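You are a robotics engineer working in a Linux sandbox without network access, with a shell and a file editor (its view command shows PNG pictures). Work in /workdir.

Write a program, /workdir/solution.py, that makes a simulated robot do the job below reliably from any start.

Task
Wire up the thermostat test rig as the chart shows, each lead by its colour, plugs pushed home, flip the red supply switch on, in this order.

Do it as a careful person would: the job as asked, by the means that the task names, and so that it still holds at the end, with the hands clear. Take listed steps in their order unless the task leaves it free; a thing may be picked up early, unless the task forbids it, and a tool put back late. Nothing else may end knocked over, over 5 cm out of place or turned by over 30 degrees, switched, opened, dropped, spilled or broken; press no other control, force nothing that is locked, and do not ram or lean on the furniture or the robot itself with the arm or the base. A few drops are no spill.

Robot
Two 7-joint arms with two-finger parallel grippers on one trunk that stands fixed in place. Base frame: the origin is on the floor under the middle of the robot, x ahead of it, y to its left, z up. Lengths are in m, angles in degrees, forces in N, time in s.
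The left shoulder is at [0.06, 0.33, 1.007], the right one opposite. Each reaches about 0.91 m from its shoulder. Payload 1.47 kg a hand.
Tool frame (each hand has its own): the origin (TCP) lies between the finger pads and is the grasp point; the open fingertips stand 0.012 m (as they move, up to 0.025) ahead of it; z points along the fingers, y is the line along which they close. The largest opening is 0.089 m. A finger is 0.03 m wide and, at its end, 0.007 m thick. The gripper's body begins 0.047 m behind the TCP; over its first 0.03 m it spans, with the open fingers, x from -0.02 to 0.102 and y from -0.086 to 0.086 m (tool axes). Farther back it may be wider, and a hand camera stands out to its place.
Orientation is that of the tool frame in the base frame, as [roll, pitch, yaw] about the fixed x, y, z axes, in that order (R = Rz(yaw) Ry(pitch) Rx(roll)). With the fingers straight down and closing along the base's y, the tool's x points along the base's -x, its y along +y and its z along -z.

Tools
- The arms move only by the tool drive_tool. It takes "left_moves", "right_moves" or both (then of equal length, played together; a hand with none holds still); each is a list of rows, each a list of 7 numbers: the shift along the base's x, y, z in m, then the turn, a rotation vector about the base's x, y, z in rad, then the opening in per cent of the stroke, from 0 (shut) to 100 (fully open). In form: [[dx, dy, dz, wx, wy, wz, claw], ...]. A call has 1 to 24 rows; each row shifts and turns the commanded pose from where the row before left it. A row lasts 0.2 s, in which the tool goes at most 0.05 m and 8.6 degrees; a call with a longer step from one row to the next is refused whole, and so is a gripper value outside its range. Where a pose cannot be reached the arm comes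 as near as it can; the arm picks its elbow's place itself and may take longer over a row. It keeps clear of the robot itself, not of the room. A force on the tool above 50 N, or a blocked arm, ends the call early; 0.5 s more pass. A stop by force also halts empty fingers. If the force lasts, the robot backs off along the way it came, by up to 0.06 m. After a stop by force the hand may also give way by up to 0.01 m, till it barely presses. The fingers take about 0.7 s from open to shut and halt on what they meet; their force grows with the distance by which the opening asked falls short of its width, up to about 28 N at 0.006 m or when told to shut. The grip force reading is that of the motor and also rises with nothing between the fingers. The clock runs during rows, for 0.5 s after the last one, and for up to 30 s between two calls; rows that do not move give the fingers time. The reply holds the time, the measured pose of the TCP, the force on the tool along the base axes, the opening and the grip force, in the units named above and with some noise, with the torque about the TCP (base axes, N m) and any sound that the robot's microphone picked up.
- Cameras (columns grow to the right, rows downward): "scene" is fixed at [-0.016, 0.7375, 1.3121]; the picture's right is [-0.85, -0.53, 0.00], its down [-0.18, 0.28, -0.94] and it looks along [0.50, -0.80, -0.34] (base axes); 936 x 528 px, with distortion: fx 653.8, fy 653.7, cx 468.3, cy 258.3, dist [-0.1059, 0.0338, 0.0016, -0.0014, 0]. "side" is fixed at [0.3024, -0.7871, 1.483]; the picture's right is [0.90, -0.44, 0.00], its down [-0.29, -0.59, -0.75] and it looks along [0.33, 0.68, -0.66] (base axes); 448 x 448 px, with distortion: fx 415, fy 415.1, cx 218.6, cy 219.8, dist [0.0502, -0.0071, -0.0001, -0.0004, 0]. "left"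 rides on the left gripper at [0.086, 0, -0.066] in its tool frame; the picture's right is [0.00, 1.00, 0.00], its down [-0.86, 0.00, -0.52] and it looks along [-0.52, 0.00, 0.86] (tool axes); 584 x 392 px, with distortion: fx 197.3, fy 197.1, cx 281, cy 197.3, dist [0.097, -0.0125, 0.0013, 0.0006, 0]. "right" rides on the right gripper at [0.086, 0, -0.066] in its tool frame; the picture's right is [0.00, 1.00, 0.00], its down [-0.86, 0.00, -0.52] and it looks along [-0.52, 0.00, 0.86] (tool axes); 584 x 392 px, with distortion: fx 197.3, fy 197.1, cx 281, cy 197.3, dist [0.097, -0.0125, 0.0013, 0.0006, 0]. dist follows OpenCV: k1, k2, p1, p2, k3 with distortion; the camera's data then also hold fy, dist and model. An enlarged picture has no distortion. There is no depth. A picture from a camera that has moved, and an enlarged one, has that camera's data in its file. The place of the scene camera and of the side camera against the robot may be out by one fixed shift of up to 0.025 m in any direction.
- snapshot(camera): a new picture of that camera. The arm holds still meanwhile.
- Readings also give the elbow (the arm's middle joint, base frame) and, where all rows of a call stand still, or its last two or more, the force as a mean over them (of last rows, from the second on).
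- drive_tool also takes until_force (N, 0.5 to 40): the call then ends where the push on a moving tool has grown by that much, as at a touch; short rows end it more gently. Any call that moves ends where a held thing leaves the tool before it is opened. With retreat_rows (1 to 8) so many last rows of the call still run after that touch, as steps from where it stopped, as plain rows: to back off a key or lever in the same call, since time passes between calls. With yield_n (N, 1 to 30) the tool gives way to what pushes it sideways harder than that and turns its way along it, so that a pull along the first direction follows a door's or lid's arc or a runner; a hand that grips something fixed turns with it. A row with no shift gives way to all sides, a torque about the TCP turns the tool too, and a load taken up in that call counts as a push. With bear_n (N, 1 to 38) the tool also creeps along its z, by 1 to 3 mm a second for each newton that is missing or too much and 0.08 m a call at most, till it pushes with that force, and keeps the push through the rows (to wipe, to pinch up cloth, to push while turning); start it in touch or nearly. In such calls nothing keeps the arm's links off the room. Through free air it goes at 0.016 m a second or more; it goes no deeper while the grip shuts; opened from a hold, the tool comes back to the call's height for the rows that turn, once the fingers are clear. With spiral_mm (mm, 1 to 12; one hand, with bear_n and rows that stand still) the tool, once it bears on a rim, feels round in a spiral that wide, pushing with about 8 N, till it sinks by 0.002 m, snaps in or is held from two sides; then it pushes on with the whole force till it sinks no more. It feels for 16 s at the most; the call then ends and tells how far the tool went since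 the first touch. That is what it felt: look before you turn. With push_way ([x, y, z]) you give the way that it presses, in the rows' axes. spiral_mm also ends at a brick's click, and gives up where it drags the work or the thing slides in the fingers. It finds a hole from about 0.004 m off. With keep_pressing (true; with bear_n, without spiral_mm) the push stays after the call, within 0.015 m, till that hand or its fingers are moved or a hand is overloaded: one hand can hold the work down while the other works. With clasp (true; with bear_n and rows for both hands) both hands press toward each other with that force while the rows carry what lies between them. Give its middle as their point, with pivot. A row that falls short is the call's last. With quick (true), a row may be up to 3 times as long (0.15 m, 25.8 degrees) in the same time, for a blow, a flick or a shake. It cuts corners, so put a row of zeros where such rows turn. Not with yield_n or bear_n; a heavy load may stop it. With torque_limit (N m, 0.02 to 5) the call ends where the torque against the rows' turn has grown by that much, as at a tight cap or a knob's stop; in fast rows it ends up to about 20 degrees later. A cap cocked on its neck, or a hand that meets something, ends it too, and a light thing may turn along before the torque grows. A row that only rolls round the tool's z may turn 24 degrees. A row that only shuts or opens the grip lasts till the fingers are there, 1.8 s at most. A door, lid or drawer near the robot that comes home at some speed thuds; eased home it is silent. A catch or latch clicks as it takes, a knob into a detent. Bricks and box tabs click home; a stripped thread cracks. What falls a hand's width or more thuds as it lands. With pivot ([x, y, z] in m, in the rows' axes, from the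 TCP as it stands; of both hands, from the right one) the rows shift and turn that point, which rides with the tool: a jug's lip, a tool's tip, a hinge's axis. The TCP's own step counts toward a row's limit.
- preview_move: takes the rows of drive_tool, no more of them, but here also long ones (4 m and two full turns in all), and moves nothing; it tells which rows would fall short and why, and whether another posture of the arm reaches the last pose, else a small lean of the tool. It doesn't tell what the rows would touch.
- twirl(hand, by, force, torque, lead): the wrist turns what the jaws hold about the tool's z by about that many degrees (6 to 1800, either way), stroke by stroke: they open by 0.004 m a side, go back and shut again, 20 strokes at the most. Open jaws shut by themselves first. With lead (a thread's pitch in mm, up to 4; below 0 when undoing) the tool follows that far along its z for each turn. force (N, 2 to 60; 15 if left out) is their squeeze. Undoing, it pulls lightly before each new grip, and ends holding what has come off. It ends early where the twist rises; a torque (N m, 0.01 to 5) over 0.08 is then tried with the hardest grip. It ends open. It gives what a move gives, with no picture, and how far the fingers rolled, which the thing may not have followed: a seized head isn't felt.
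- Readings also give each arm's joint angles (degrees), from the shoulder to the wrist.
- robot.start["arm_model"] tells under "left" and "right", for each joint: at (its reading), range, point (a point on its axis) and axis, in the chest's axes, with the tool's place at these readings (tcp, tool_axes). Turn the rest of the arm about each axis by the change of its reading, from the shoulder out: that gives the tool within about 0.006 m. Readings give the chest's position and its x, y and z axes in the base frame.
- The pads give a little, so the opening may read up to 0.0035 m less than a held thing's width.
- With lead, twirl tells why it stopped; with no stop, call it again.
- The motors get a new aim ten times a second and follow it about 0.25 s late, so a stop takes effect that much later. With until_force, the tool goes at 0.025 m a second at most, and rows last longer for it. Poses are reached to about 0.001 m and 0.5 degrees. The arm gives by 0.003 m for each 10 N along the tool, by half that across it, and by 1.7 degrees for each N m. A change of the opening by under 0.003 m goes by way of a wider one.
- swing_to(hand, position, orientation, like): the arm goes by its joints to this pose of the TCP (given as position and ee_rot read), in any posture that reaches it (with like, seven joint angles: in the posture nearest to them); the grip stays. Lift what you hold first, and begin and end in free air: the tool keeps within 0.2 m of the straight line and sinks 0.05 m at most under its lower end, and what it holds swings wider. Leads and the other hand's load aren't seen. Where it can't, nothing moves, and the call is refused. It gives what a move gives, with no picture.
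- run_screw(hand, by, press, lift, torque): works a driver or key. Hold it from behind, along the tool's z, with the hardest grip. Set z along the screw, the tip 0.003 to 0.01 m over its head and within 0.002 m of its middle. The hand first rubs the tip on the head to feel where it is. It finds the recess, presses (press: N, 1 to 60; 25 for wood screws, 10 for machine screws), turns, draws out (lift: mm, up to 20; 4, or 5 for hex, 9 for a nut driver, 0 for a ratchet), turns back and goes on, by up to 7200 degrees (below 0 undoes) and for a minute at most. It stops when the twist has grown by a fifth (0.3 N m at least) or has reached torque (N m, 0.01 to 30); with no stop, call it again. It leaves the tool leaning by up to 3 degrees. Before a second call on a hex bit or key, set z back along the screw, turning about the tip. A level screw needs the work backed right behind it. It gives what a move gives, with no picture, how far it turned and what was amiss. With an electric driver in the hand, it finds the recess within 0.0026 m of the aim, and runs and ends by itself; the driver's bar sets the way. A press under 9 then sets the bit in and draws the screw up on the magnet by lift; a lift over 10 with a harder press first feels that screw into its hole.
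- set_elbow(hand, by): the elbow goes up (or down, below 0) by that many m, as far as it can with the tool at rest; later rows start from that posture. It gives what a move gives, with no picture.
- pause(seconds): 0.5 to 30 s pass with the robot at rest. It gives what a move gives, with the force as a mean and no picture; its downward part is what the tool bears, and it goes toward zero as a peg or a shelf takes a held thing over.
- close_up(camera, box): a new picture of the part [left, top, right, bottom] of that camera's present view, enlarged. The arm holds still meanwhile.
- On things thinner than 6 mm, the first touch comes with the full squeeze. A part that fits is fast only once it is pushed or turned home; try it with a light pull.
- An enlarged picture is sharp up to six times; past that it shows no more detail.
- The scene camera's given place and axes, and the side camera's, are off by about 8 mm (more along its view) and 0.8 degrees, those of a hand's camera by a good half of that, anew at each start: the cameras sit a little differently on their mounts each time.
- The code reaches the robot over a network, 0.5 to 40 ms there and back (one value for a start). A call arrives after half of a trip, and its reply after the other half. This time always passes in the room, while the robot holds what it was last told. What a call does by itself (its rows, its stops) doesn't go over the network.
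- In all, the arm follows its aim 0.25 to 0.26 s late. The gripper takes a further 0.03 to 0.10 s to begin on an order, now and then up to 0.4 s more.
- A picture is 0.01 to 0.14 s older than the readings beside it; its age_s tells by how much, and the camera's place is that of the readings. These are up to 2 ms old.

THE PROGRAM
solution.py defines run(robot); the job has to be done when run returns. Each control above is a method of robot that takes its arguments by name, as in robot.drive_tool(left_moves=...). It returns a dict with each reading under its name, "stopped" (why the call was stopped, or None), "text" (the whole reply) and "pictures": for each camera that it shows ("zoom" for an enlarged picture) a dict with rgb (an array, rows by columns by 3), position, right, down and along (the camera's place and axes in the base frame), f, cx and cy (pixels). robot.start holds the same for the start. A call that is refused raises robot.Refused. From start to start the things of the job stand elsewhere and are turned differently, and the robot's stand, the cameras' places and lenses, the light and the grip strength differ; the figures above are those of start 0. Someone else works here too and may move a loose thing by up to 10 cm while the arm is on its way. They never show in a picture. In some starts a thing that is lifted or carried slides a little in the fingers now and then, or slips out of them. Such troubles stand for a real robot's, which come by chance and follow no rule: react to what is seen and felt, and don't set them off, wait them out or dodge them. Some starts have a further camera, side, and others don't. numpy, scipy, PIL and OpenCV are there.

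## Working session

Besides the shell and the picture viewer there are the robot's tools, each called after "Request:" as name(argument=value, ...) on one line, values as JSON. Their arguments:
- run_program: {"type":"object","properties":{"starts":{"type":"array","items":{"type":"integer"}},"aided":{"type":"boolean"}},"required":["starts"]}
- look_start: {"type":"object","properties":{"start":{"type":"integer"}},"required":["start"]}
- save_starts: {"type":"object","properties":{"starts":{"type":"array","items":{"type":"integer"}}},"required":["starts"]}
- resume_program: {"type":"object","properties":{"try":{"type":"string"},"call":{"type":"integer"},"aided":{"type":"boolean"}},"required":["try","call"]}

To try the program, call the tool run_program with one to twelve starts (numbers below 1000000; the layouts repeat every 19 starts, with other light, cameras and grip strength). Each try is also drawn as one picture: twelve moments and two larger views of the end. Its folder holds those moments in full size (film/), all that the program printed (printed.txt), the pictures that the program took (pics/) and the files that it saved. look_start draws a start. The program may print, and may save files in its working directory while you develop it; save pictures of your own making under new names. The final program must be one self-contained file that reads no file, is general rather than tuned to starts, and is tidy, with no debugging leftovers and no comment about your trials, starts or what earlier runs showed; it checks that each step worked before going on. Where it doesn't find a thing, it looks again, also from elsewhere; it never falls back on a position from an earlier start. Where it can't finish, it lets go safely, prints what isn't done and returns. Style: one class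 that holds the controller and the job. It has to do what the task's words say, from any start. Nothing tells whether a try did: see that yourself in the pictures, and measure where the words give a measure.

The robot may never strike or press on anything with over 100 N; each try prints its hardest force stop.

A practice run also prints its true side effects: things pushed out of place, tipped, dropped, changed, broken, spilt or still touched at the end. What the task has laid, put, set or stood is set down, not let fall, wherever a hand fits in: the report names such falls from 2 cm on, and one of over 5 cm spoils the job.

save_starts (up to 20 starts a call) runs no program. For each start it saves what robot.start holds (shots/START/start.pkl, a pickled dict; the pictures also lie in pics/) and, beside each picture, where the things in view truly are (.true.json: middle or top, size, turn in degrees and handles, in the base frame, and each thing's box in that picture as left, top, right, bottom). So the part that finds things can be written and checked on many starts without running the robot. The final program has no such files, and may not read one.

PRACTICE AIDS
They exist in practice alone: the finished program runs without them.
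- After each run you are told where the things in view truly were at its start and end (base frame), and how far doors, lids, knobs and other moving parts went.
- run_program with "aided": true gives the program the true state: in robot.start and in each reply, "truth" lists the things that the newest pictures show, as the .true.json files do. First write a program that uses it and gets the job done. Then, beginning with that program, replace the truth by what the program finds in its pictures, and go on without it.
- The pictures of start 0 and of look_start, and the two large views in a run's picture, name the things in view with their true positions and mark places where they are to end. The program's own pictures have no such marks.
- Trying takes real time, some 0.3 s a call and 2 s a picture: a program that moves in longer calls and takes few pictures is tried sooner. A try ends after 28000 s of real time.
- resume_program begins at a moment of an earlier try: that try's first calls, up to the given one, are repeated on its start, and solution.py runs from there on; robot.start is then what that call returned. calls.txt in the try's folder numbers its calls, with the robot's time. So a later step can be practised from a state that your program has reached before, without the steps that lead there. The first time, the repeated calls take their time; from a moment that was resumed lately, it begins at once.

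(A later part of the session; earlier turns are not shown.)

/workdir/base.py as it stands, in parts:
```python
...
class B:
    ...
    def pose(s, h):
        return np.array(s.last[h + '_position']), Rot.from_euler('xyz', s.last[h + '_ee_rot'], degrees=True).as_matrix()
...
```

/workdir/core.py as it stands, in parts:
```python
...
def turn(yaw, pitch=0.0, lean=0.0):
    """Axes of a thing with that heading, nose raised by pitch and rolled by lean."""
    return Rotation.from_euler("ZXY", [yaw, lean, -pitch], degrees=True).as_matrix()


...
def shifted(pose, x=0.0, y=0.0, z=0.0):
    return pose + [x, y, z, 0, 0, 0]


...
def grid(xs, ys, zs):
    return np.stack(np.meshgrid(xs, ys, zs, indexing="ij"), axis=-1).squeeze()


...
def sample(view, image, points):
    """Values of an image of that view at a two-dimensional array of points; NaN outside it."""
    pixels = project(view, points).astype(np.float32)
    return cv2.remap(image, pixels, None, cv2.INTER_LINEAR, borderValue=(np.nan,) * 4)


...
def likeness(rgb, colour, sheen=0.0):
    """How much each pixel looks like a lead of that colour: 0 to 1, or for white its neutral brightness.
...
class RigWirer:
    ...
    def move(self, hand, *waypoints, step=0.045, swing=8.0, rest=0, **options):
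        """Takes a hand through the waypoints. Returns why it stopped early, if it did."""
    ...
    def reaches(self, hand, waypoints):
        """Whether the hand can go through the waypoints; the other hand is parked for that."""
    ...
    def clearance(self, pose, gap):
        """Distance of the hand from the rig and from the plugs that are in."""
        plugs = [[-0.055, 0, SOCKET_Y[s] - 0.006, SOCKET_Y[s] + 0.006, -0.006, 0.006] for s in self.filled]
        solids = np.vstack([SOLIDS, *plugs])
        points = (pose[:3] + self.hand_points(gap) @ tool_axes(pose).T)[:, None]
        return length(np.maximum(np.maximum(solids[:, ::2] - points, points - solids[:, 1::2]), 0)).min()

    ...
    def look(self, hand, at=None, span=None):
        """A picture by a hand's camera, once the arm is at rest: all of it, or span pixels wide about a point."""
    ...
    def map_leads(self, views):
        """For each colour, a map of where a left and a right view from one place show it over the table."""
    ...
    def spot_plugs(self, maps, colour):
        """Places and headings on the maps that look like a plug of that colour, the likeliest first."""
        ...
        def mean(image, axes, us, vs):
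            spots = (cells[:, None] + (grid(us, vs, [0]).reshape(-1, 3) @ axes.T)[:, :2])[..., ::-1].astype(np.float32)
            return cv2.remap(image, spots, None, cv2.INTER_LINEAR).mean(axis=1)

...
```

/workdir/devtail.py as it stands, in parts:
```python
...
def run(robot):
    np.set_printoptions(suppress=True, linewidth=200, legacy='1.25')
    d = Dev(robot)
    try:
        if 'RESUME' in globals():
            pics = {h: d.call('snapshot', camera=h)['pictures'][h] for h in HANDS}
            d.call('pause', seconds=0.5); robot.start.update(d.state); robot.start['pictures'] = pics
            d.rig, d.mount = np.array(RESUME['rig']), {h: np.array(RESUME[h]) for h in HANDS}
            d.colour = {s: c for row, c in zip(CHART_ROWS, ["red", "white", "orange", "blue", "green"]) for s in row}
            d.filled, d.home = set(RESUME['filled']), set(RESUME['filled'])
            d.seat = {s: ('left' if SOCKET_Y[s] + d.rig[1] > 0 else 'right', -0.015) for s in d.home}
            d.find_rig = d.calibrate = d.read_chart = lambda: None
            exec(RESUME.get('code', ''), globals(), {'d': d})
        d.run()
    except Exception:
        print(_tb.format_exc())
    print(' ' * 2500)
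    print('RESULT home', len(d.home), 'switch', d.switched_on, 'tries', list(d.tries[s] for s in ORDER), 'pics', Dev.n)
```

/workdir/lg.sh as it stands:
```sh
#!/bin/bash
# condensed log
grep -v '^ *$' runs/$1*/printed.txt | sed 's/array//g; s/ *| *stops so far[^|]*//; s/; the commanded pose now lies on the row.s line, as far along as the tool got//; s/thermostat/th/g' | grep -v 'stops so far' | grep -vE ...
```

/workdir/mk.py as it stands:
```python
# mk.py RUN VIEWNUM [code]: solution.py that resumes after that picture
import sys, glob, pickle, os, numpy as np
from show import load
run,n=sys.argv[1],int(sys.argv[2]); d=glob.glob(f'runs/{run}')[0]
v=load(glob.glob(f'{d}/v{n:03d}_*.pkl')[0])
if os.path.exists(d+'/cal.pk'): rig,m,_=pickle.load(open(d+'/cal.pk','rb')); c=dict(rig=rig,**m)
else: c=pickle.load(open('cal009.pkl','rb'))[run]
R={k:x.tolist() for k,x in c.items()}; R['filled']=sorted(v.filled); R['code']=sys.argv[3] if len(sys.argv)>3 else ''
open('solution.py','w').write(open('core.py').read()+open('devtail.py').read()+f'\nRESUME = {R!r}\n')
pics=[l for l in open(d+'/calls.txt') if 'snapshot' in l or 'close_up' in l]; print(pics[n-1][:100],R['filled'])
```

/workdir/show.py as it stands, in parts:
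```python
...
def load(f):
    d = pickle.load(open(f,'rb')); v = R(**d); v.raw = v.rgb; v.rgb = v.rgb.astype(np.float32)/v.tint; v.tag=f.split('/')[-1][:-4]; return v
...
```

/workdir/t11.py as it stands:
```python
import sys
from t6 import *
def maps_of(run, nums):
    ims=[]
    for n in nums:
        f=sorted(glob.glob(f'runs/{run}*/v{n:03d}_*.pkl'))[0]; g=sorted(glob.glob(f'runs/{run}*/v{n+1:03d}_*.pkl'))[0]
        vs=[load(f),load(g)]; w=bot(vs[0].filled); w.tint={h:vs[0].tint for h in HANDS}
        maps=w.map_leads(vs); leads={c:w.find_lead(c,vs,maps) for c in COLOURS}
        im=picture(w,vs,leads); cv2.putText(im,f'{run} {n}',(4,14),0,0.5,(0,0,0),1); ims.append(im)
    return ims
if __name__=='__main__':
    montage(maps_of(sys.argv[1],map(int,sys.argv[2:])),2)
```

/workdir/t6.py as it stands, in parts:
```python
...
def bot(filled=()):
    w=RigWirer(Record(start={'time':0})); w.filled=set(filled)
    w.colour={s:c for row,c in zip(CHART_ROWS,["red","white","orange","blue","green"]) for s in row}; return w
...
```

```bash
cd /workdir && ./lg.sh 018_start71 'mouth|chart|check_hold|_seating|closed True|push |FORCE|cable shift|snare 0.0 |stops so|grips|_examine' 300 | sed 's/.nose.: 0.004, //' | cut -c1-250 | head -70
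```

```text
    rig [ 0.6794 -0.1454  0.7856 -0.0255] [('left', ([-2.2, -0.6, -3.5]), ([-0.36,  0.12,  0.43])), ('right', ([-3. , -2.3,  0.4]), ([0.55, 0.31, 0.19]))] pics 14
  survey v016 t=72.3 try 0: r L444 (-93,-285,-89) (-130,147,104); o L444 (-134,-187,-87) (-63,235,95); g L450 (-180,246,84) (-197,-194,-88); b L444 (-47,-201,-83) (-106,229,106); w L450 (-245,-289,-88) (-241,151,87)
    plan to [-40. -66.   0.] ('right', {'pitch': 5.0, 'gap': 0.023, 'lift': 0.001, 'lean': 0.0, 'hold': 0.689, 'hindrance': 0.0, 'firm': 1.0, 'cost': 0.12}, 'yaw', -276)
[  80.0 s] taking the green plug for th ALARM with the right hand
[ 130.0 s] the green plug is home in th ALARM
  survey v022 t=142.7 try 0: r L444 (-93,-285,-89) (-130,148,104); o L444 (-134,-187,-87) (-63,235,95); g L444 (-192,-285,-60); b L444 (-47,-201,-83) (-106,229,105); w L444 (-241,150,82) (-245,-288,-87)
    plan to [-40. -33.   0.] ('right', {'pitch': 5.0, 'gap': 0.023, 'lift': 0.001, 'lean': 0.0, 'hold': 0.672, 'hindrance': 0.0, 'firm': 1.0, 'cost': 0.12}, 'yaw', -255)
[ 150.2 s] taking the blue plug for th COOL with the right hand
[ 196.3 s] the blue plug is home in th COOL
  survey v028 t=207.9 try 0: r L444 (-93,-285,-88) (-130,148,105); o L444 (-135,-187,-87) (-62,241,87); g L444 (-193,-285,-60); b L432 (-9,-347,-56); w L450 (-246,-288,-87) (-241,150,82)
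    plan to [-40.   0.   0.] ('left', {'pitch': 18.0, 'gap': 0.023, 'lift': 0.001, 'lean': -3.0, 'hold': 0.361, 'hindrance': 0.0, 'firm': 1.0, 'cost': 1.663}, 'yaw', 87)
[ 207.9 s] taking the orange plug for th HEAT with the left hand
[ 257.6 s] the orange plug is home in th HEAT
  survey v034 t=261.4 try 0: r L444 (-196,110,86) (-92,-288,-85); o L438 (-136,-221,-60); g L444 (-193,-285,-60); b L426 (-10,-346,-50); w L450 (-241,150,82) (-246,-288,-86)
    plan to [-40. 223.   0.] ('left', {'pitch': 5.0, 'gap': 0.023, 'lift': 0.001, 'lean': 0.0, 'hold': 0.678, 'hindrance': 0.0, 'firm': 1.0, 'cost': 0.12}, 'yaw', 86)
[ 261.4 s] taking the red plug for 12 V SUPPLY with the left hand
[ 303.2 s] the red plug is home in 12 V SUPPLY
  survey v040 t=309.1 try 0: r L456 (-149,-143,-78); o L432 (-183,-64,-92); g L444 (-194,-285,-63); b L432 (-11,-347,-48); w L450 (-246,-289,-87) (-242,150,83)
    end for th POWER snare 0.098 [] plug (([-148.9, -143.2]), 1.38, 0.97)
    draws 16 [(([-152.8,   24.9]), 70, ([-183.8,  265. ])), (([-149.7,   34.5]), 76, ([-75. , 205.5]))]
[ 314.9 s] drawing the red lead into the open with the left hand
    lower from [-182.9  265.5   19.4] w 0.0033 F [-0.3, 0.1, -0.3]
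      >> 351.3 park heard: pop, thud
[ 361.7 s] there is no plug in 12 V SUPPLY
  survey v045 t=361.7 try 1: r L444 (-160,255,-95); o L330 (-145,290,113); g L432 (-198,-280,-69); b L420 (-10,-347,-55); w L450 (-247,-289,-89) (-242,151,82)
    plan to [-40.  66.   0.] ('right', {'pitch': 5.0, 'gap': 0.023, 'lift': 0.001, 'lean': 0.0, 'hold': 0.694, 'hindrance': 0.0, 'firm': 1.0, 'cost': 0.12}, 'yaw', -95)
[ 368.7 s] taking the red plug for th POWER with the right hand
[ 411.6 s] the red plug is home in th POWER
  survey v051 t=420.0 try 1: r L414 ; o L414 ; g L432 (-198,-281,-69); b L420 (-10,-348,-55); w L456 (-242,150,82) (-246,-296,-89)
    end for 12 V SUPPLY snare 0.184 [] plug None
[ 420.0 s] the red plug for 12 V SUPPLY is not in sight
    draws 9 [(([-124.5,  237.7]), -84, ([-129.4,   27.1])), (([-118.8,  218.6]), -67, ([-111.2,   27.1]))]
[ 420.0 s] drawing the red lead into the open with the left hand
    lower from [-130.3   25.    20. ] w 0.0029 F [0.6, 0.4, -0.4]
  survey v055 t=459.6 try 2: r L414 (-126,254,72); o L450 (-154,206,112); g L450 (-198,-282,-58); b L438 (-10,-347,-47); w L456 (-245,-288,-85) (-240,157,80)
    plan to [-40. 223.   0.] ('left', {'pitch': 5.0, 'gap': 0.023, 'lift': 0.001, 'lean': 0.0, 'hold': 0.689, 'hindrance': 0.0, 'firm': 1.0, 'cost': 0.12}, 'yaw', 72)
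[ 459.6 s] taking the red plug for 12 V SUPPLY with the left hand
[ 501.5 s] the red plug is home in 12 V SUPPLY
  survey v061 t=505.9 try 0: r L414 ; o L438 (-181,244,77); g L444 (-198,-282,-62); b L432 (-10,-347,-48); w L450 (-245,-288,-86) (-241,150,79)
    plan to [-45. 132.   0.] ('left', {'pitch': 5.0, 'gap': 0.023, 'lift': 0.001, 'lean': 0.0, 'hold': 0.683, 'hindrance': 0.0, 'firm': 1.0, 'cost': 0.12}, 'yaw', 79)
[ 505.9 s] taking the white plug for PROBE with the left hand
[ 554.3 s] the white plug is home in PROBE
  survey v067 t=561.2 try 0: r L420 ; o L438 (-181,246,81); g L444 (-199,-282,-63); b L432 (-11,-346,-47); w L450 (-264,-187,-106)
    plan to [-45.  33.   0.] ('right', {'pitch': 5.0, 'gap': 0.023, 'lift': 0.005, 'lean': 0.0, 'hold': 0.367, 'hindrance': 0.0, 'firm': 1.0, 'cost': 1.52}, 'yaw', -106)
[ 561.2 s] taking the white plug for th PROBE with the right hand
[ 610.4 s] the white plug is home in th PROBE
  survey v073 t=614.4 try 0: r L420 ; o L438 (-182,251,80); g L444 (-199,-282,-63); b L432 (-11,-347,-48); w L444 
    plan to [ -40. -137.    0.] ('right', {'pitch': 5.0, 'gap': 0.023, 'lift': 0.001, 'lean': 0.0, 'hold': 0.689, 'hindrance': 0.0, 'firm': 1.0, 'cost': 0.12}, 'yaw', -280)
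[ 620.2 s] taking the orange plug for HEATER with the right hand
[ 674.5 s] the orange plug is home in HEATER
  survey v079 t=684.3 try 0: r L432 ; o L402 ; g L444 (-199,-282,-63); b L432 (-10,-347,-48); w L438 
    draws 26 [(([ -38.9, -309.9]), 129, ([-111.2, -270.3])), (([ -67.5, -281.4]), 134, ([-147.5, -250.5]))]
[ 684.3 s] drawing the blue lead into the open with the right hand
    lower from [-148.  -249.1   18.9] w 0.003 F [0.4, -0.6, -0.2]
  survey v083 t=719.0 try 1: r L426 ; o L228 ; g L432 (-199,-282,-64); b L426 (-91,-319,-55); w L432 
    plan to [ -40. -220.    0.] ('right', {'pitch': 5.0, 'gap': 0.023, 'lift': 0.001, 'lean': 0.0, 'hold': 0.689, 'hindrance': 0.0, 'firm': 1.0, 'cost': 0.12}, 'yaw', -55)
[ 719.0 s] taking the blue plug for FAN with the right hand
[ 758.0 s] the blue plug is home in FAN
  survey v089 t=763.8 try 0: r L432 ; o L246 ; g L444 (-199,-282,-62); b L444 ; w L438 
    plan to [ -40. -297.    0.] ('right', {'pitch': 5.0, 'gap': 0.023, 'lift': 0.001, 'lean': 0.0, 'hold': 0.689, 'hindrance': 0.0, 'firm': 1.0, 'cost': 0.12}, 'yaw', -62)
[ 763.8 s] taking the green plug for ALARM with the right hand
[ 803.4 s] the green plug is home in ALARM
[ 817.9 s] pressing the plug in th HEAT home
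      >> 908.9 switch_on heard: click
[ 912.6 s] the supply is switched on
RESULT home 10 switch True tries [1, 1, 1, 3, 2, 1, 1, 1, 2, 1] pics 116
```

```bash
cd /workdir && grep -A12 "drawing the red lead" runs/018_start71/printed.txt | head -16 | cut -c1-250; python3 t11.py 018_start71 40 45 && cp view/a.png view/b.png; python3 show.py 018_start71 'onto|released' 2 1.5 42 43
```

```text
[ 314.9 s] drawing the red lead into the open with the left hand
    cable shift [-0.9  0.3]
      >> 326.0 close_on stopped in row 9 (left hand): FORCE; the commanded pose now lies on the row's line, as far along as the tool got
    closed True width 0.0033 off [0.  0.2 3.7] [ 0.  -0.1  0.2] F [-1.3, -0.6, 0.4] grip 27.6
    lower from [-182.9  265.5   19.4] w 0.0033 F [-0.3, 0.1, -0.3]
      >> 351.3 park heard: pop, thud
     v046_seating red at [-15. 223.   0.] shift [0. 0. 0.] turn [0. 0. 0.] rise 0.0 sup 0.00 0.00
[ 361.7 s] there is no plug in 12 V SUPPLY
  survey v045 t=361.7 try 1: r L444 (-160,255,-95); o L330 (-145,290,113); g L432 (-198,-280,-69); b L420 (-10,-347,-55); w L450 (-247,-289,-89) (-242,151,82)
    end for thermostat POWER snare 0.0 [] plug (array([-159.6,  254.7]), 1.36, 0.93)
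    grips 14 least hindrance 0.0
    plan to [-40.  66.   0.] ('right', {'pitch': 5.0, 'gap': 0.023, 'lift': 0.001, 'lean': 0.0, 'nose': 0.004, 'hold': 0.694, 'hindrance': 0.0, 'firm': 1.0, 'cost': 0.12}, 'yaw', -95)
[ 368.7 s] taking the red plug for thermostat POWER with the right hand
--
[ 420.0 s] drawing the red lead into the open with the left hand
    cable shift [-5.  -0.5]
2 (586, 876, 3)
```

View /workdir/view/b.png

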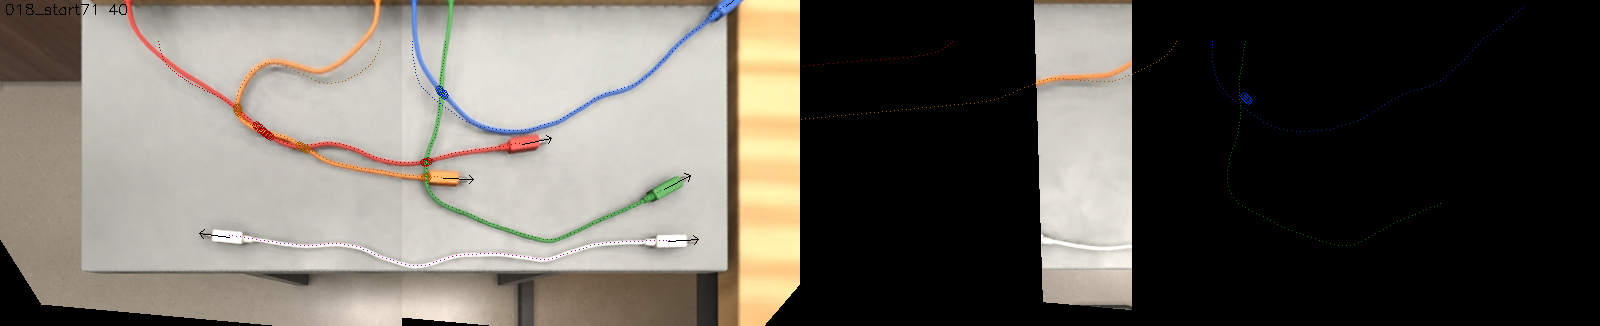

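View /workdir/view/a.png

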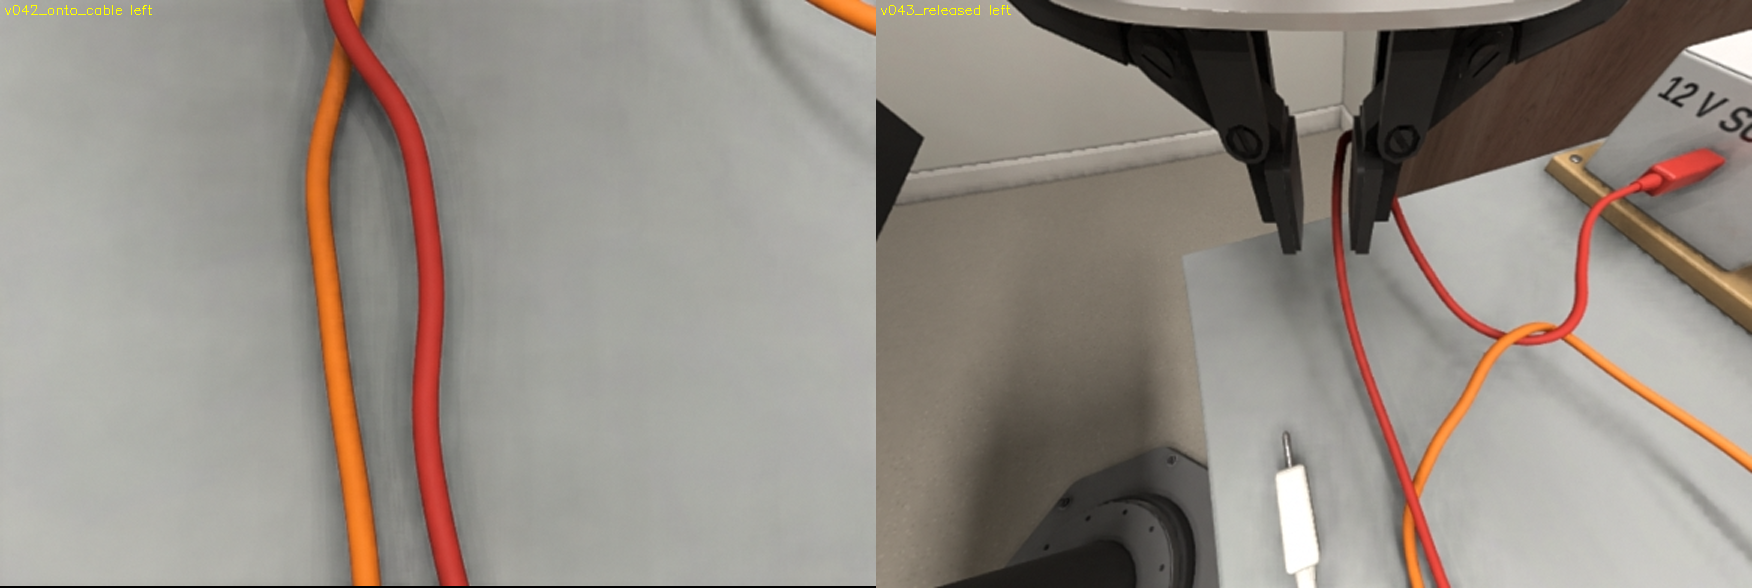

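```bash
cd /workdir && grep "survey v" runs/018_start43/printed.txt | cut -c1-200 | head -14; python3 t11.py 018_start43 15 21 78 82 124 128 2>&1 | tail -3; ls runs/018_start43 | grep -E 'v01[4-9]|v02[0-3]|v12[0-9]|v13[0-3]' | grep pkl | tr '\n' ' '
```

```text
  survey v016 t=78.5 try 0: r L450 (-33,261,79) (-93,-169,-77); o L444 (-168,-183,-82) (-249,245,81); g L450 (-137,230,97) (-38,-199,-78); b L444 (-193,143,119) (-92,-278,-83); w L450 (-217,-183,-82) 
  survey v022 t=134.4 try 0: r L450 (-33,261,80) (-91,-176,-92); o L444 (-168,-183,-82) (-249,245,81); g L396 (-19,-299,-94); b L444 (-193,142,119) (-92,-278,-83); w L450 (-217,-183,-82) (-208,254,84)
  survey v028 t=185.7 try 0: r L450 (-79,-177,-86) (-33,261,79); o L444 (-169,-186,-76) (-250,245,84); g L408 (-13,-318,-91); b L432 (-88,-372,-67); w L444 (-217,-183,-82) (-208,254,83)
  survey v034 t=236.9 try 0: r L450 (-79,-177,-86) (-33,261,79); o L444 (-149,-237,-78); g L408 (-13,-318,-91); b L432 (-88,-371,-66); w L444 (-208,255,82) (-217,-184,-86)
  survey v038 t=274.3 try 1: r L450 (-81,230,31) (-76,-151,-73); o L432 (-149,-237,-79); g L408 (-14,-326,-93); b L420 (-88,-371,-69); w L444 (-209,255,85) (-217,-184,-89)
  survey v044 t=319.6 try 0: r L450 (-76,-148,-67); o L444 (-149,-237,-77); g L414 (-14,-326,-90); b L432 (-89,-371,-64); w L450 (-208,254,82) (-217,-184,-86)
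  survey v048 t=366.5 try 1: r L420 (-113,47,-35); o L432 (-152,-240,-65); g L408 (-14,-341,-93); b L420 (-88,-371,-70); w L444 (-217,-184,-89) (-209,255,85)
  survey v054 t=414.0 try 0: r L426 ; o L438 (-151,-239,-61); g L414 (-13,-342,-93); b L432 (-87,-372,-65); w L444 (-208,255,82) (-216,-184,-87)
  survey v060 t=468.1 try 0: r L426 ; o L444 (-151,-241,-57); g L414 (-13,-341,-93); b L432 (-88,-371,-65); w L450 (-225,-208,-90)
  survey v066 t=520.7 try 0: r L426 ; o L438 (-152,-241,-55); g L414 (-14,-341,-92); b L432 (-89,-371,-65); w L438 
  survey v072 t=565.8 try 0: r L426 ; o L438 ; g L414 (-14,-342,-92); b L432 (-89,-371,-65); w L438 
  survey v078 t=612.5 try 0: r L426 ; o L438 ; g L414 (-15,-341,-93); b L438 ; w L438 
  survey v082 t=641.4 try 1: r L408 ; o L420 ; g L408 (-13,-341,-92); b L420 ; w L414 
  survey v086 t=671.5 try 2: r L438 ; o L450 ; g L420 (-13,-345,-91); b L450 ; w L450 
v014_socket_views.pkl v015_read_chart.pkl v016_survey.pkl v017_survey.pkl v018_examine.pkl v019_examine.pkl v020_check_hold.pkl v021_seating.pkl v022_survey.pkl v023_survey.pkl v120_survey.pkl v121_survey.pkl v122_onto_cable.pkl v123_released.pkl v124_survey.pkl v125_survey.pkl v126_examine.pkl v127_examine.pkl v128_survey.pkl v129_survey.pkl v130_examine.pkl v131_examine.pkl v132_survey.pkl v133_survey.pkl 
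```

View /workdir/view/a.png

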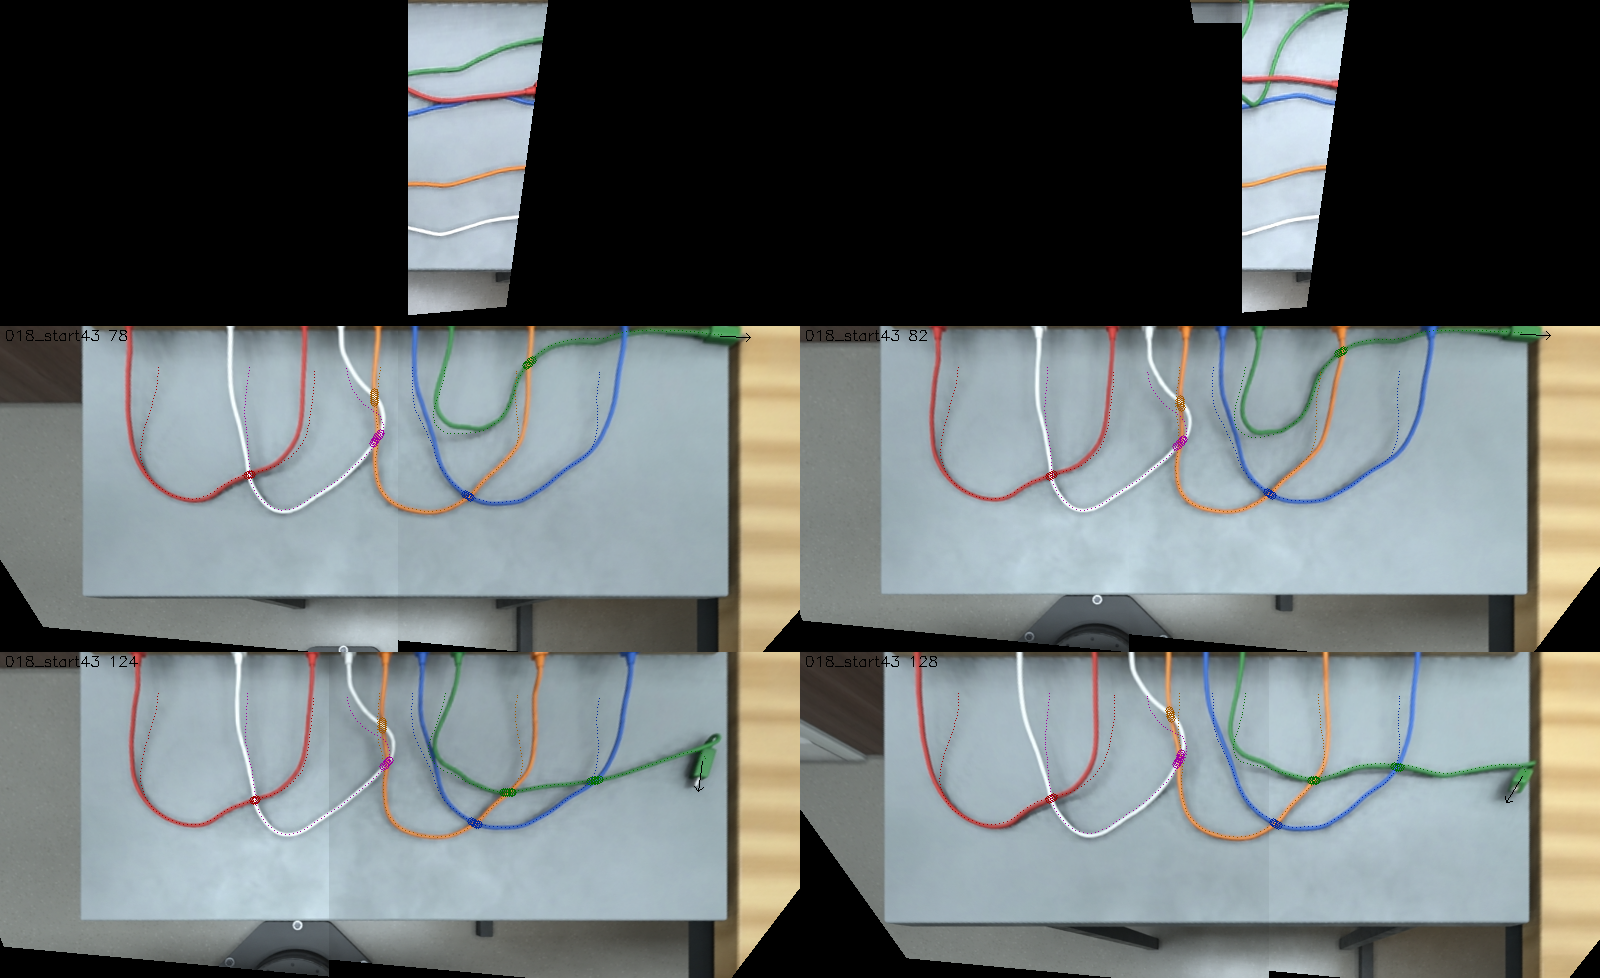

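```bash
cd /workdir && cat > code1.txt <<'EOF'
def experiment():
    h='left'; d.gap[h]=0.019; d.yaw[h]=70
    p=d.pose(h); print(p); d.look(h)
    side=turn(p[3])[:,1]; fwd=turn(p[3])[:,0]
    up=shifted(p,*(-0.025*fwd+0.02*side+[0,0,0.035])); print(d.move(h,up,step=0.01)); d.look(h)
    low=shifted(p,*(-0.02*fwd)); low[2]=0.02; d.move(h,low,step=0.01); d.look(h)
    for pitch,back in ((-25,0.04),(-50,0.06)):
        t=shifted(p,*(-back*fwd)); t[2]=0.015; t[4]=pitch
        print(d.clearance(t,0.019), d.reaches(h,[t])); print(d.move(h,t,step=0.01,swing=4)); d.look(h)
    t=shifted(t,z=0.05); d.move(h,t); t[4]=0; d.move(h,t); d.look(h)
d.run=experiment
EOF
python3 mk.py 018_start71 43 "$(cat code1.txt)"; grep -n "snapshot\|close_up" runs/018_start71/calls.txt | sed -n '40,44p' | cut -c1-120
```

```text
237 348.6 s snapshot
 ['12 V SUPPLY', 'thermostat ALARM', 'thermostat COOL', 'thermostat HEAT']
215:215 309.2 s close_up
216:216 309.2 s close_up
221:221 318.9 s close_up
237:237 348.6 s snapshot
242:242 354.1 s close_up
```

Request:
resume_program(try="018_start71", call=237)

```text
start 71: the program ran to its end; ended at 352 s after 3 calls; force stops 0; side effects: rig red lead is still touched; picture: runs/019_start71/film.png
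truly, at the start (base frame, m): red lead middle [0.58, -0.211, 0.745]; red plug middle [0.549, 0.003, 0.746], turned 120.0 degrees; red plug middle [0.587, -0.43, 0.746], turned -176.0 degrees; white lead middle [0.437, -0.213, 0.743]; white plug middle [0.439, 0.009, 0.746], turned 103.0 degrees; white plug middle [0.434, -0.436, 0.746], turned 95.0 degrees; orange lead middle [0.586, -0.119, 0.743]; orange plug middle [0.616, 0.091, 0.746], turned 43.0 degrees; orange plug middle [0.545, -0.332, 0.746], turned 168.0 degrees; blue lead middle [0.624, -0.127, 0.744]; blue plug middle [0.573, 0.084, 0.746], turned 140.0 degrees; blue plug middle [0.633, -0.346, 0.746], turned 126.0 degrees; green lead middle [0.492, -0.118, 0.743]; green plug middle [0.5, 0.102, 0.746], turned 107.0 degrees; green plug middle [0.482, -0.338, 0.746], turned 96.0 degrees; red supply switch middle [0.709, 0.078, 0.825], turned to -12.0 degrees (shut -12.0, open 12.0)
truly, at the end (base frame, m): red lead middle [0.527, 0.052, 0.775]; red plug middle [0.665, 0.078, 0.785], turned -167.0 degrees; red plug middle [0.483, -0.061, 0.748], turned 8.0 degrees; white lead middle [0.424, -0.214, 0.743]; white plug middle [0.438, 0.008, 0.746], turned 157.0 degrees; white plug middle [0.434, -0.436, 0.746], turned 45.0 degrees; orange lead middle [0.544, -0.044, 0.764]; orange plug middle [0.665, -0.144, 0.786], turned -94.0 degrees; orange plug middle [0.477, -0.126, 0.746], turned 16.0 degrees; blue lead middle [0.587, -0.313, 0.752]; blue plug middle [0.665, -0.178, 0.785], turned -172.0 degrees; blue plug middle [0.672, -0.494, 0.746], turned 67.0 degrees; green lead middle [0.498, -0.259, 0.752]; green plug middle [0.665, -0.211, 0.785], turned -159.0 degrees; green plug middle [0.484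, -0.426, 0.746], turned 34.0 degrees; red supply switch middle [0.709, 0.078, 0.825], turned to -12.0 degrees (shut -12.0, open 12.0)
truly, parts that move: red supply switch turns from -12 (shut) to 12 (open) degrees: -12 at the start, -12 to -12 on the way, -12 at the end
                                                                                                                                                                                                                                                                                                                                                                                                                                                                                                                                                                                                                                                                                                                                                                                                                                                                                                                                                                                                                                                                                                                                                                                                                                                                                                                                                                                                                                                                                                                                                                                                                                                                                                                                                                                                                                                                                                                                                                                                                                                                                                                                                                                                           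                                                                                                                                                                                                                                                                                                                 
RESULT home 4 switch False tries [0, 0, 0, 0, 0, 0, 0, 0, 0, 0] pics 0
```

```bash
cd /workdir && grep -v '^ *$' runs/019_start71/printed.txt | cut -c1-200; sed -n '222,240p' runs/018_start71/calls.txt | cut -c1-100
```

```text
Traceback (most recent call last):
  File "solution.py", line 1447, in run
    d.run()
    ~~~~~^^
  File "<string>", line 2, in experiment
NameError: name 'd' is not defined. Did you mean: 'id'?
RESULT home 4 switch False tries [0, 0, 0, 0, 0, 0, 0, 0, 0, 0] pics 0
222 320.6 s drive_tool
223 322.1 s drive_tool
224 322.8 s drive_tool
225 323.5 s drive_tool
226 326.0 s drive_tool
227 327.3 s drive_tool
228 332.7 s drive_tool
229 338.0 s drive_tool
230 339.7 s drive_tool
231 342.3 s drive_tool
232 343.6 s drive_tool
233 345.3 s drive_tool
234 346.7 s drive_tool
235 347.4 s drive_tool
236 348.6 s pause
237 348.6 s snapshot
238 349.9 s drive_tool
239 351.3 s swing_to
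240 352.9 s swing_to
```

```bash
cd /workdir && sed -i "s/exec(RESUME.get('code', ''), globals(), {'d': d})/exec(RESUME.get('code', ''), {**globals(), 'd': d})/" devtail.py && python3 mk.py 018_start71 43 "$(cat code1.txt)"
```

```text
237 348.6 s snapshot
 ['12 V SUPPLY', 'thermostat ALARM', 'thermostat COOL', 'thermostat HEAT']
```

Request:
resume_program(try="018_start71", call=237)

```text
start 71: the program ran to its end; ended at 369 s after 22 calls; force stops 0; side effects: none; picture: runs/020_start71/film.png
truly, at the start (base frame, m): red lead middle [0.58, -0.211, 0.745]; red plug middle [0.549, 0.003, 0.746], turned 120.0 degrees; red plug middle [0.587, -0.43, 0.746], turned -176.0 degrees; white lead middle [0.437, -0.213, 0.743]; white plug middle [0.439, 0.009, 0.746], turned 103.0 degrees; white plug middle [0.434, -0.436, 0.746], turned 95.0 degrees; orange lead middle [0.586, -0.119, 0.743]; orange plug middle [0.616, 0.091, 0.746], turned 43.0 degrees; orange plug middle [0.545, -0.332, 0.746], turned 168.0 degrees; blue lead middle [0.624, -0.127, 0.744]; blue plug middle [0.573, 0.084, 0.746], turned 140.0 degrees; blue plug middle [0.633, -0.346, 0.746], turned 126.0 degrees; green lead middle [0.492, -0.118, 0.743]; green plug middle [0.5, 0.102, 0.746], turned 107.0 degrees; green plug middle [0.482, -0.338, 0.746], turned 96.0 degrees; red supply switch middle [0.709, 0.078, 0.825], turned to -12.0 degrees (shut -12.0, open 12.0)
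truly, at the end (base frame, m): red lead middle [0.523, 0.048, 0.756]; red plug middle [0.665, 0.078, 0.785], turned -167.0 degrees; red plug middle [0.481, -0.068, 0.746], turned 17.0 degrees; white lead middle [0.424, -0.214, 0.743]; white plug middle [0.438, 0.008, 0.746], turned 157.0 degrees; white plug middle [0.434, -0.436, 0.746], turned 45.0 degrees; orange lead middle [0.547, -0.045, 0.757]; orange plug middle [0.665, -0.144, 0.786], turned -94.0 degrees; orange plug middle [0.476, -0.126, 0.746], turned 4.0 degrees; blue lead middle [0.587, -0.313, 0.752]; blue plug middle [0.665, -0.178, 0.785], turned -172.0 degrees; blue plug middle [0.672, -0.494, 0.746], turned 67.0 degrees; green lead middle [0.498, -0.259, 0.752]; green plug middle [0.665, -0.211, 0.785], turned -159.0 degrees; green plug middle [0.484, -0.426, 0.746], turned 34.0 degrees; red supply switch middle [0.709, 0.078, 0.825], turned to -12.0 degrees (shut -12.0, open 12.0)
truly, parts that move: red supply switch turns from -12 (shut) to 12 (open) degrees: -12 at the start, -12 to -12 on the way, -12 at the end
                                                                                                                                                                                                                                                                                                                                                                                                                                                                                                                                                                                                                                                                                                                                                                                                                                                                                                                                                                                                                                                                                                                                                                                                                                                                                                                                         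                                                                                                                                                                                                                                                                                                                                                                                                                                                                                                                                                                                                                                                                                                                                                                                                                                                                                                                                                                                                                                                                                                                                                                                   
RESULT home 4 switch False tries [0, 0, 0, 0, 0, 0, 0, 0, 0, 0] pics 6
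```

```bash
cd /workdir && grep -v '^ *$' runs/020_start71/printed.txt | cut -c1-200; python3 show.py 020_start71 . 3 1
```

```text
[-0.19591024  0.24058363  0.03978086 70.12444693  0.20000274 -0.29999817]
None
0.1000780620331445 True
None
0.09407810633800047 True
None
RESULT home 4 switch False tries [0, 0, 0, 0, 0, 0, 0, 0, 0, 0] pics 6
6 (392, 584, 3)
```

View /workdir/view/a.png

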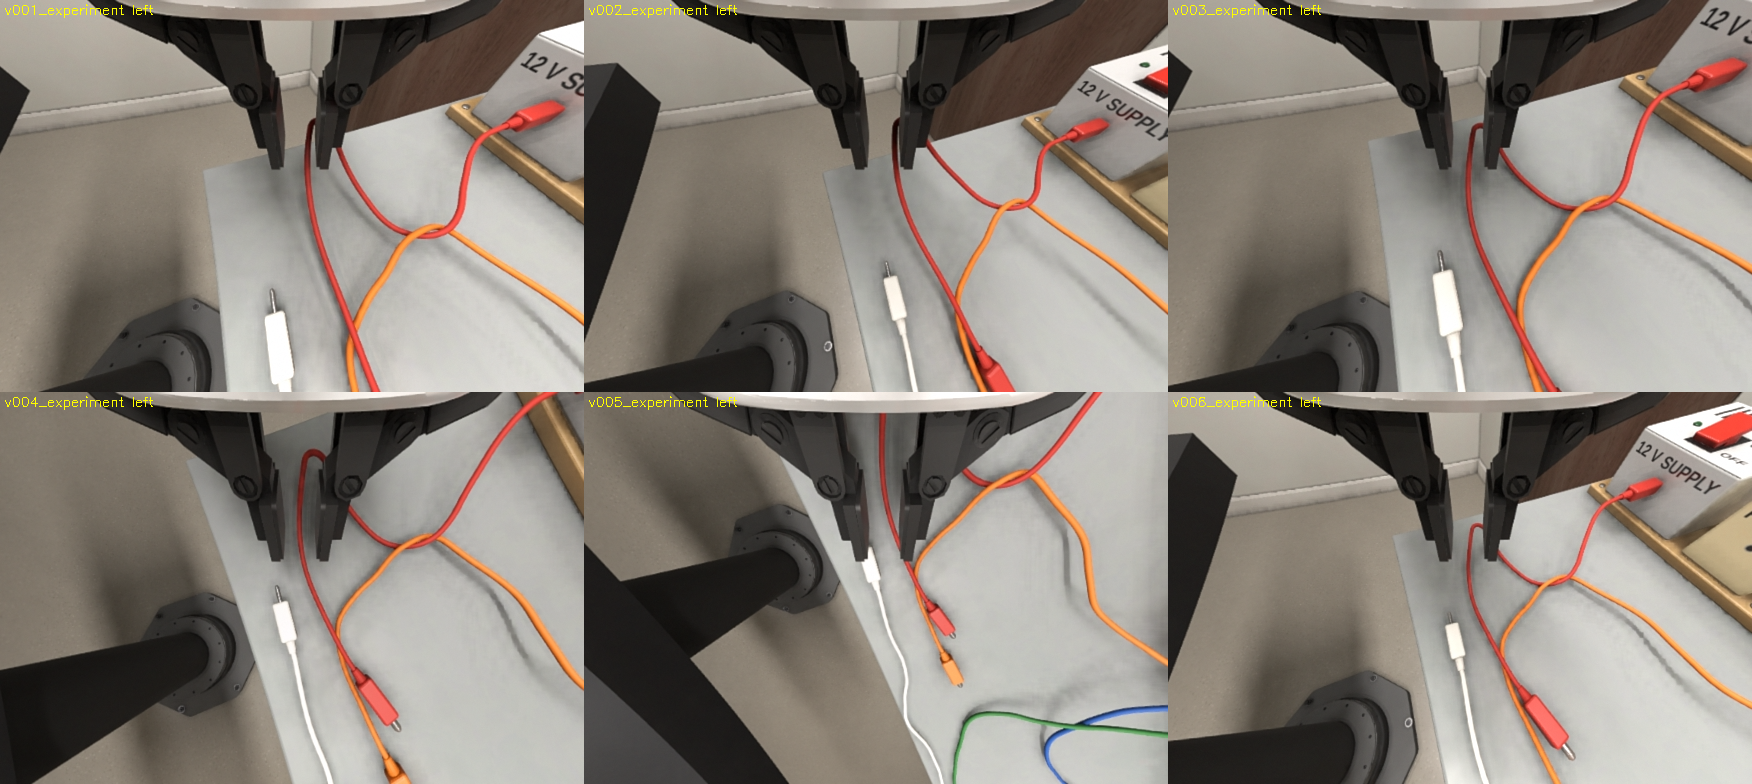

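```bash
cd /workdir && ls runs/018_start43 | grep -E 'v1(09|1[0-9])' | grep pkl | tr '\n' ' '; python3 show.py 018_start43 'v110_survey|v115_ex|v116_ex' 3 1; cat > t18.py <<'EOF'
import sys,glob
from t6 import *
run,n,c=sys.argv[1],int(sys.argv[2]),sys.argv[3]
vs=[load(glob.glob(f'runs/{run}*/v{k:03d}_*.pkl')[0]) for k in (n,n+1)]
w=bot(vs[0].filled); maps=w.map_leads(vs)
for g in w.spot_plugs(maps,c): print((g.centre*1e3).round(), np.degrees(np.arctan2(g.axes[1,0],g.axes[0,0])).round(), g.score)
EOF
python3 t18.py 018_start43 109 green
```

```text
v109_survey.pkl v110_survey.pkl v111_seating.pkl v112_seating.pkl v113_seating.pkl v114_seating.pkl v115_examine.pkl v116_examine.pkl v117_check_hold.pkl v118_check_hold.pkl v119_check_hold.pkl 3 (391, 584, 3)
[ -14. -344.  -40.] 90.0 0.872128
```

View /workdir/view/a.png

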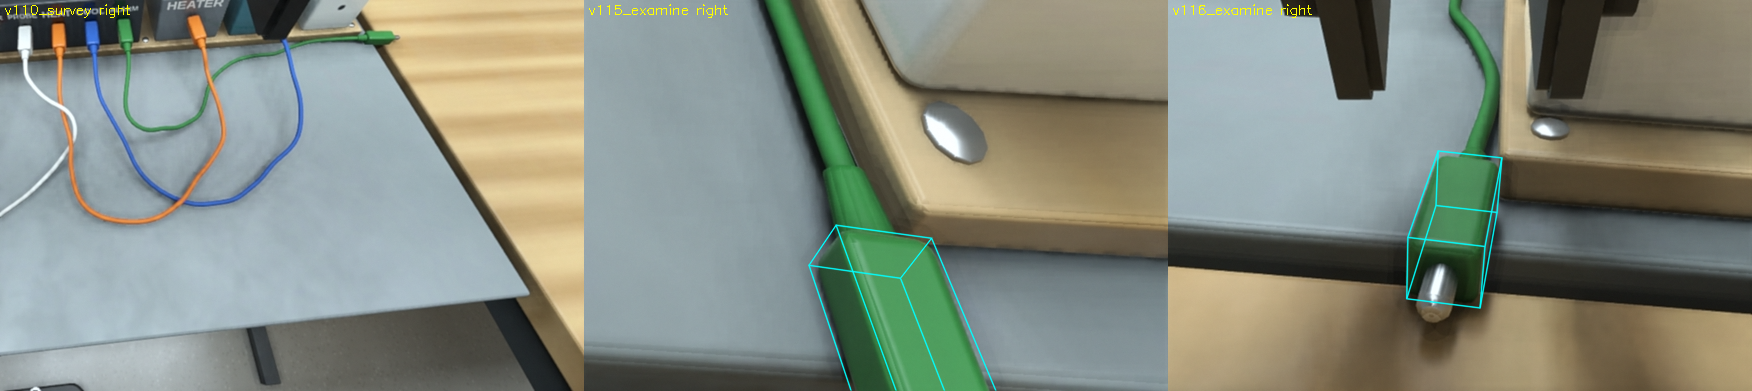

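```bash
cd /workdir && cat > t19.py <<'EOF'
import sys,glob,pickle,time,numpy as np,collections
from core import *
np.set_printoptions(suppress=True,precision=2)
res=collections.defaultdict(list)
for f in sorted(glob.glob(sys.argv[1]+'/*_examine.fit')):
    d=pickle.load(open(f,'rb')); folder=f.rsplit('/',1)[0]
    if not f.endswith(d['views'][-1]+'.fit'): continue
    v=Record(**pickle.load(open(f"{folder}/{d['views'][0]}.pkl",'rb'))); v.rgb=v.rgb.astype(np.float32)/v.tint
    p=Record(**d['fit'])
    if '015_start52' in f: continue
    im=likeness(v.rgb,p.colour)
    strip=sample(v,im,p.centre+grid([-0.025,-0.022,-0.019,0,0.019,0.022,0.025],[-0.0015,0,0.0015],[0.002])@p.axes.T)
    strip=np.nan_to_num(strip).mean(axis=1)
    res[p.colour].append((round(float((strip[:3].mean()-strip[4:].mean())/max(strip[3],1e-3)),2),f[5:21],strip))
for c,v in res.items():
    print(c,len(v),np.percentile([x[0] for x in v],[0,5,50,100]))
    for x in sorted(v,key=lambda x:x[0])[:3]: print('   ',*x)
EOF
python3 t19.py 'runs/01[58]_*'
```

```text
green 38 [-1.1   0.14  1.01  2.1 ]
    -1.1 018_start43/v116 [0.   0.   0.   0.91 1.   1.   1.  ]
    -1.0 018_start43/v131 [0. 0. 0. 1. 1. 1. 1.]
    0.34 018_start43/v097 [0.   0.   0.96 0.95 0.   0.   0.  ]
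blue 35 [  0.51   0.88   1.06 988.1 ]
    0.51 015_start32/v071 [0.67 0.38 0.21 0.83 0.   0.   0.  ]
    0.87 015_start49/v025 [0.67 0.89 0.85 0.93 0.   0.   0.  ]
    0.89 015_start32/v025 [0.65 0.92 0.89 0.92 0.   0.   0.  ]
orange 28 [0.7  0.71 1.06 3.3 ]
    0.7 015_start33/v031 [0.   0.79 0.72 0.72 0.   0.   0.  ]
    0.7 015_start40/v031 [0.   0.7  0.63 0.63 0.   0.   0.  ]
    0.73 018_start71/v031 [0.   0.8  0.72 0.69 0.   0.   0.  ]
red 28 [0.87 0.88 1.   1.44]
    0.87 015_start36/v037 [0.67 0.98 0.94 0.99 0.   0.   0.  ]
    0.88 018_start43/v037 [0.65 0.97 0.95 0.97 0.   0.   0.  ]
    0.89 015_start32/v037 [0.65 0.96 0.96 0.96 0.   0.   0.  ]
white 26 [0.11 0.15 0.38 0.49]
    0.11 015_start29/v059 [  0.   227.8  225.68 231.45 126.21 126.45 126.6 ]
    0.15 015_start38/v053 [  0.   248.65 252.29 254.39 130.91 130.21 127.06]
    0.17 015_start49/v057 [  0.   254.77 255.59 255.92 117.23 129.47 132.02]
```

```bash
cd /workdir && python3 show.py 018_start43 'v12[67]_ex|v13[01]_ex|v123' 3 0.8; ./lg.sh 018_start43 'mouth|chart|check_hold|closed True|push |FORCE|cable shift|stops so|_seating|end for|grips' 300 | tail -32 | sed 's/.nose.: 0.004, //' | cut -c1-200
```

```text
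5 (314, 467, 3)
  survey v136 t=1054.9 try 11: r L432 ; o L438 ; g L402 (-130,-348,155); b L444 ; w L438 
    draws 22 [(([-122., -291.]), 100, ([-129.4, -250.5])), (([-119. , -311.1]), 96, ([-111.2, -270.3]))]
[1054.9 s] drawing the green lead into the open with the right hand
    lower from [-130.6 -250.5   19.3] w 0.0034 F [0.7, -0.4, -0.8]
  survey v140 t=1087.0 try 12: r L426 ; o L438 ; g L408 (-139,-306,153); b L438 ; w L438 
    plan to [ -40. -297.    0.] ('right', {'pitch': 5.0, 'gap': 0.018, 'lift': 0.001, 'lean': 0.0, 'hold': 0.706, 'hindrance': 0.22, 'firm': 1.0, 'cost': 0.54}, 'yaw', -207)
[1093.6 s] taking the green plug for ALARM with the right hand
     v143_examine green at [-141.3 -303.1  -40.6] shift [ 3.1 -1.3 -0.7] turn [-6.5 -2.1  2.7] rise 2.9 sup 0.81 0.82
[1107.7 s] the fingers shut on 17.2 mm, which is not a plug alone
  survey v144 t=1115.7 try 13: r L408 ; o L420 ; g L390 (-150,-330,-59); b L420 ; w L414 
    plan to [ -40. -297.    0.] ('right', {'pitch': 5.0, 'gap': 0.018, 'lift': 0.001, 'lean': 0.0, 'hold': 0.694, 'hindrance': 0.327, 'firm': 1.0, 'cost': 0.647}, 'yaw', -59)
[1115.7 s] taking the green plug for ALARM with the right hand
     v147_examine green at [-152.6 -323.6  -39.5] shift [-6.9  1.3  0.3] turn [-9.6 -0.7  7.5] rise -0.7 sup 0.30 0.26
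     v147_examine green at [-153.5 -321.5  -37.4] shift [-9.1  1.6  2.3] turn [-13.1  -2.   11.7] rise -0.1 sup 0.38 0.37
[1130.8 s] something lies under the fingers
    closed False width 0.0181 off [ 1.  -0.1  6.4] [-0.1  0.3 -0.1] F [0.5, -0.1, -0.4] grip 0.0
  survey v148 t=1135.4 try 14: r L438 ; o L444 ; g L390 (-155,-309,-99); b L450 ; w L450 
    plan to [ -40. -297.    0.] ('right', {'pitch': 11.0, 'gap': 0.023, 'lift': 0.001, 'lean': 0.0, 'hold': 0.561, 'hindrance': 0.0, 'firm': 1.0, 'cost': 0.233}, 'yaw', -99)
[1135.4 s] taking the green plug for ALARM with the right hand
     v151_examine green at [-153.6 -309.   -38.5] shift [0.1 1.6 1.5] turn [-2.2  1.9 -3.6] rise 0.2 sup 0.44 0.77
     v151_examine green at [-153.6 -309.   -38.5] shift [0.1 1.6 1.5] turn [-2.2  1.9 -3.6] rise 0.2 sup 0.44 0.77
[1149.8 s] something lies under the fingers
    closed False width 0.0236 off [-0.4 -1.6  7.8] [-0.   0.  -0.2] F [-0.2, 0.1, 0.6] grip 0.1
  survey v157 t=1184.4 try 15: r L432 ; o L438 ; g L402 (-146,-339,-58); b L444 ; w L438 
    plan to [ -40. -297.    0.] ('right', {'pitch': 5.0, 'gap': 0.018, 'lift': 0.001, 'lean': 0.0, 'hold': 0.694, 'hindrance': 0.307, 'firm': 1.0, 'cost': 0.627}, 'yaw', -58)
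[1184.4 s] taking the green plug for ALARM with the right hand
     v160_examine green at [-145.7 -335.2  -38.2] shift [-2.7  2.   1.7] turn [-10.4  -0.8  -0.6] rise 0.3 sup 0.12 0.24
     v160_examine green at [-149.7 -332.8  -38.9] shift [-6.9 -0.1  1. ] turn [-8.5 -1.7 -1.6] rise 1.3 sup 0.16 0.25
[1193.3 s] the green plug is not where it was
[1198.5 s] not done: no plug is home in ALARM
[1198.5 s] not done: the supply is not switched on
RESULT home 9 switch False tries [1, 1, 1, 2, 2, 1, 1, 1, 1, 16] pics 160
```

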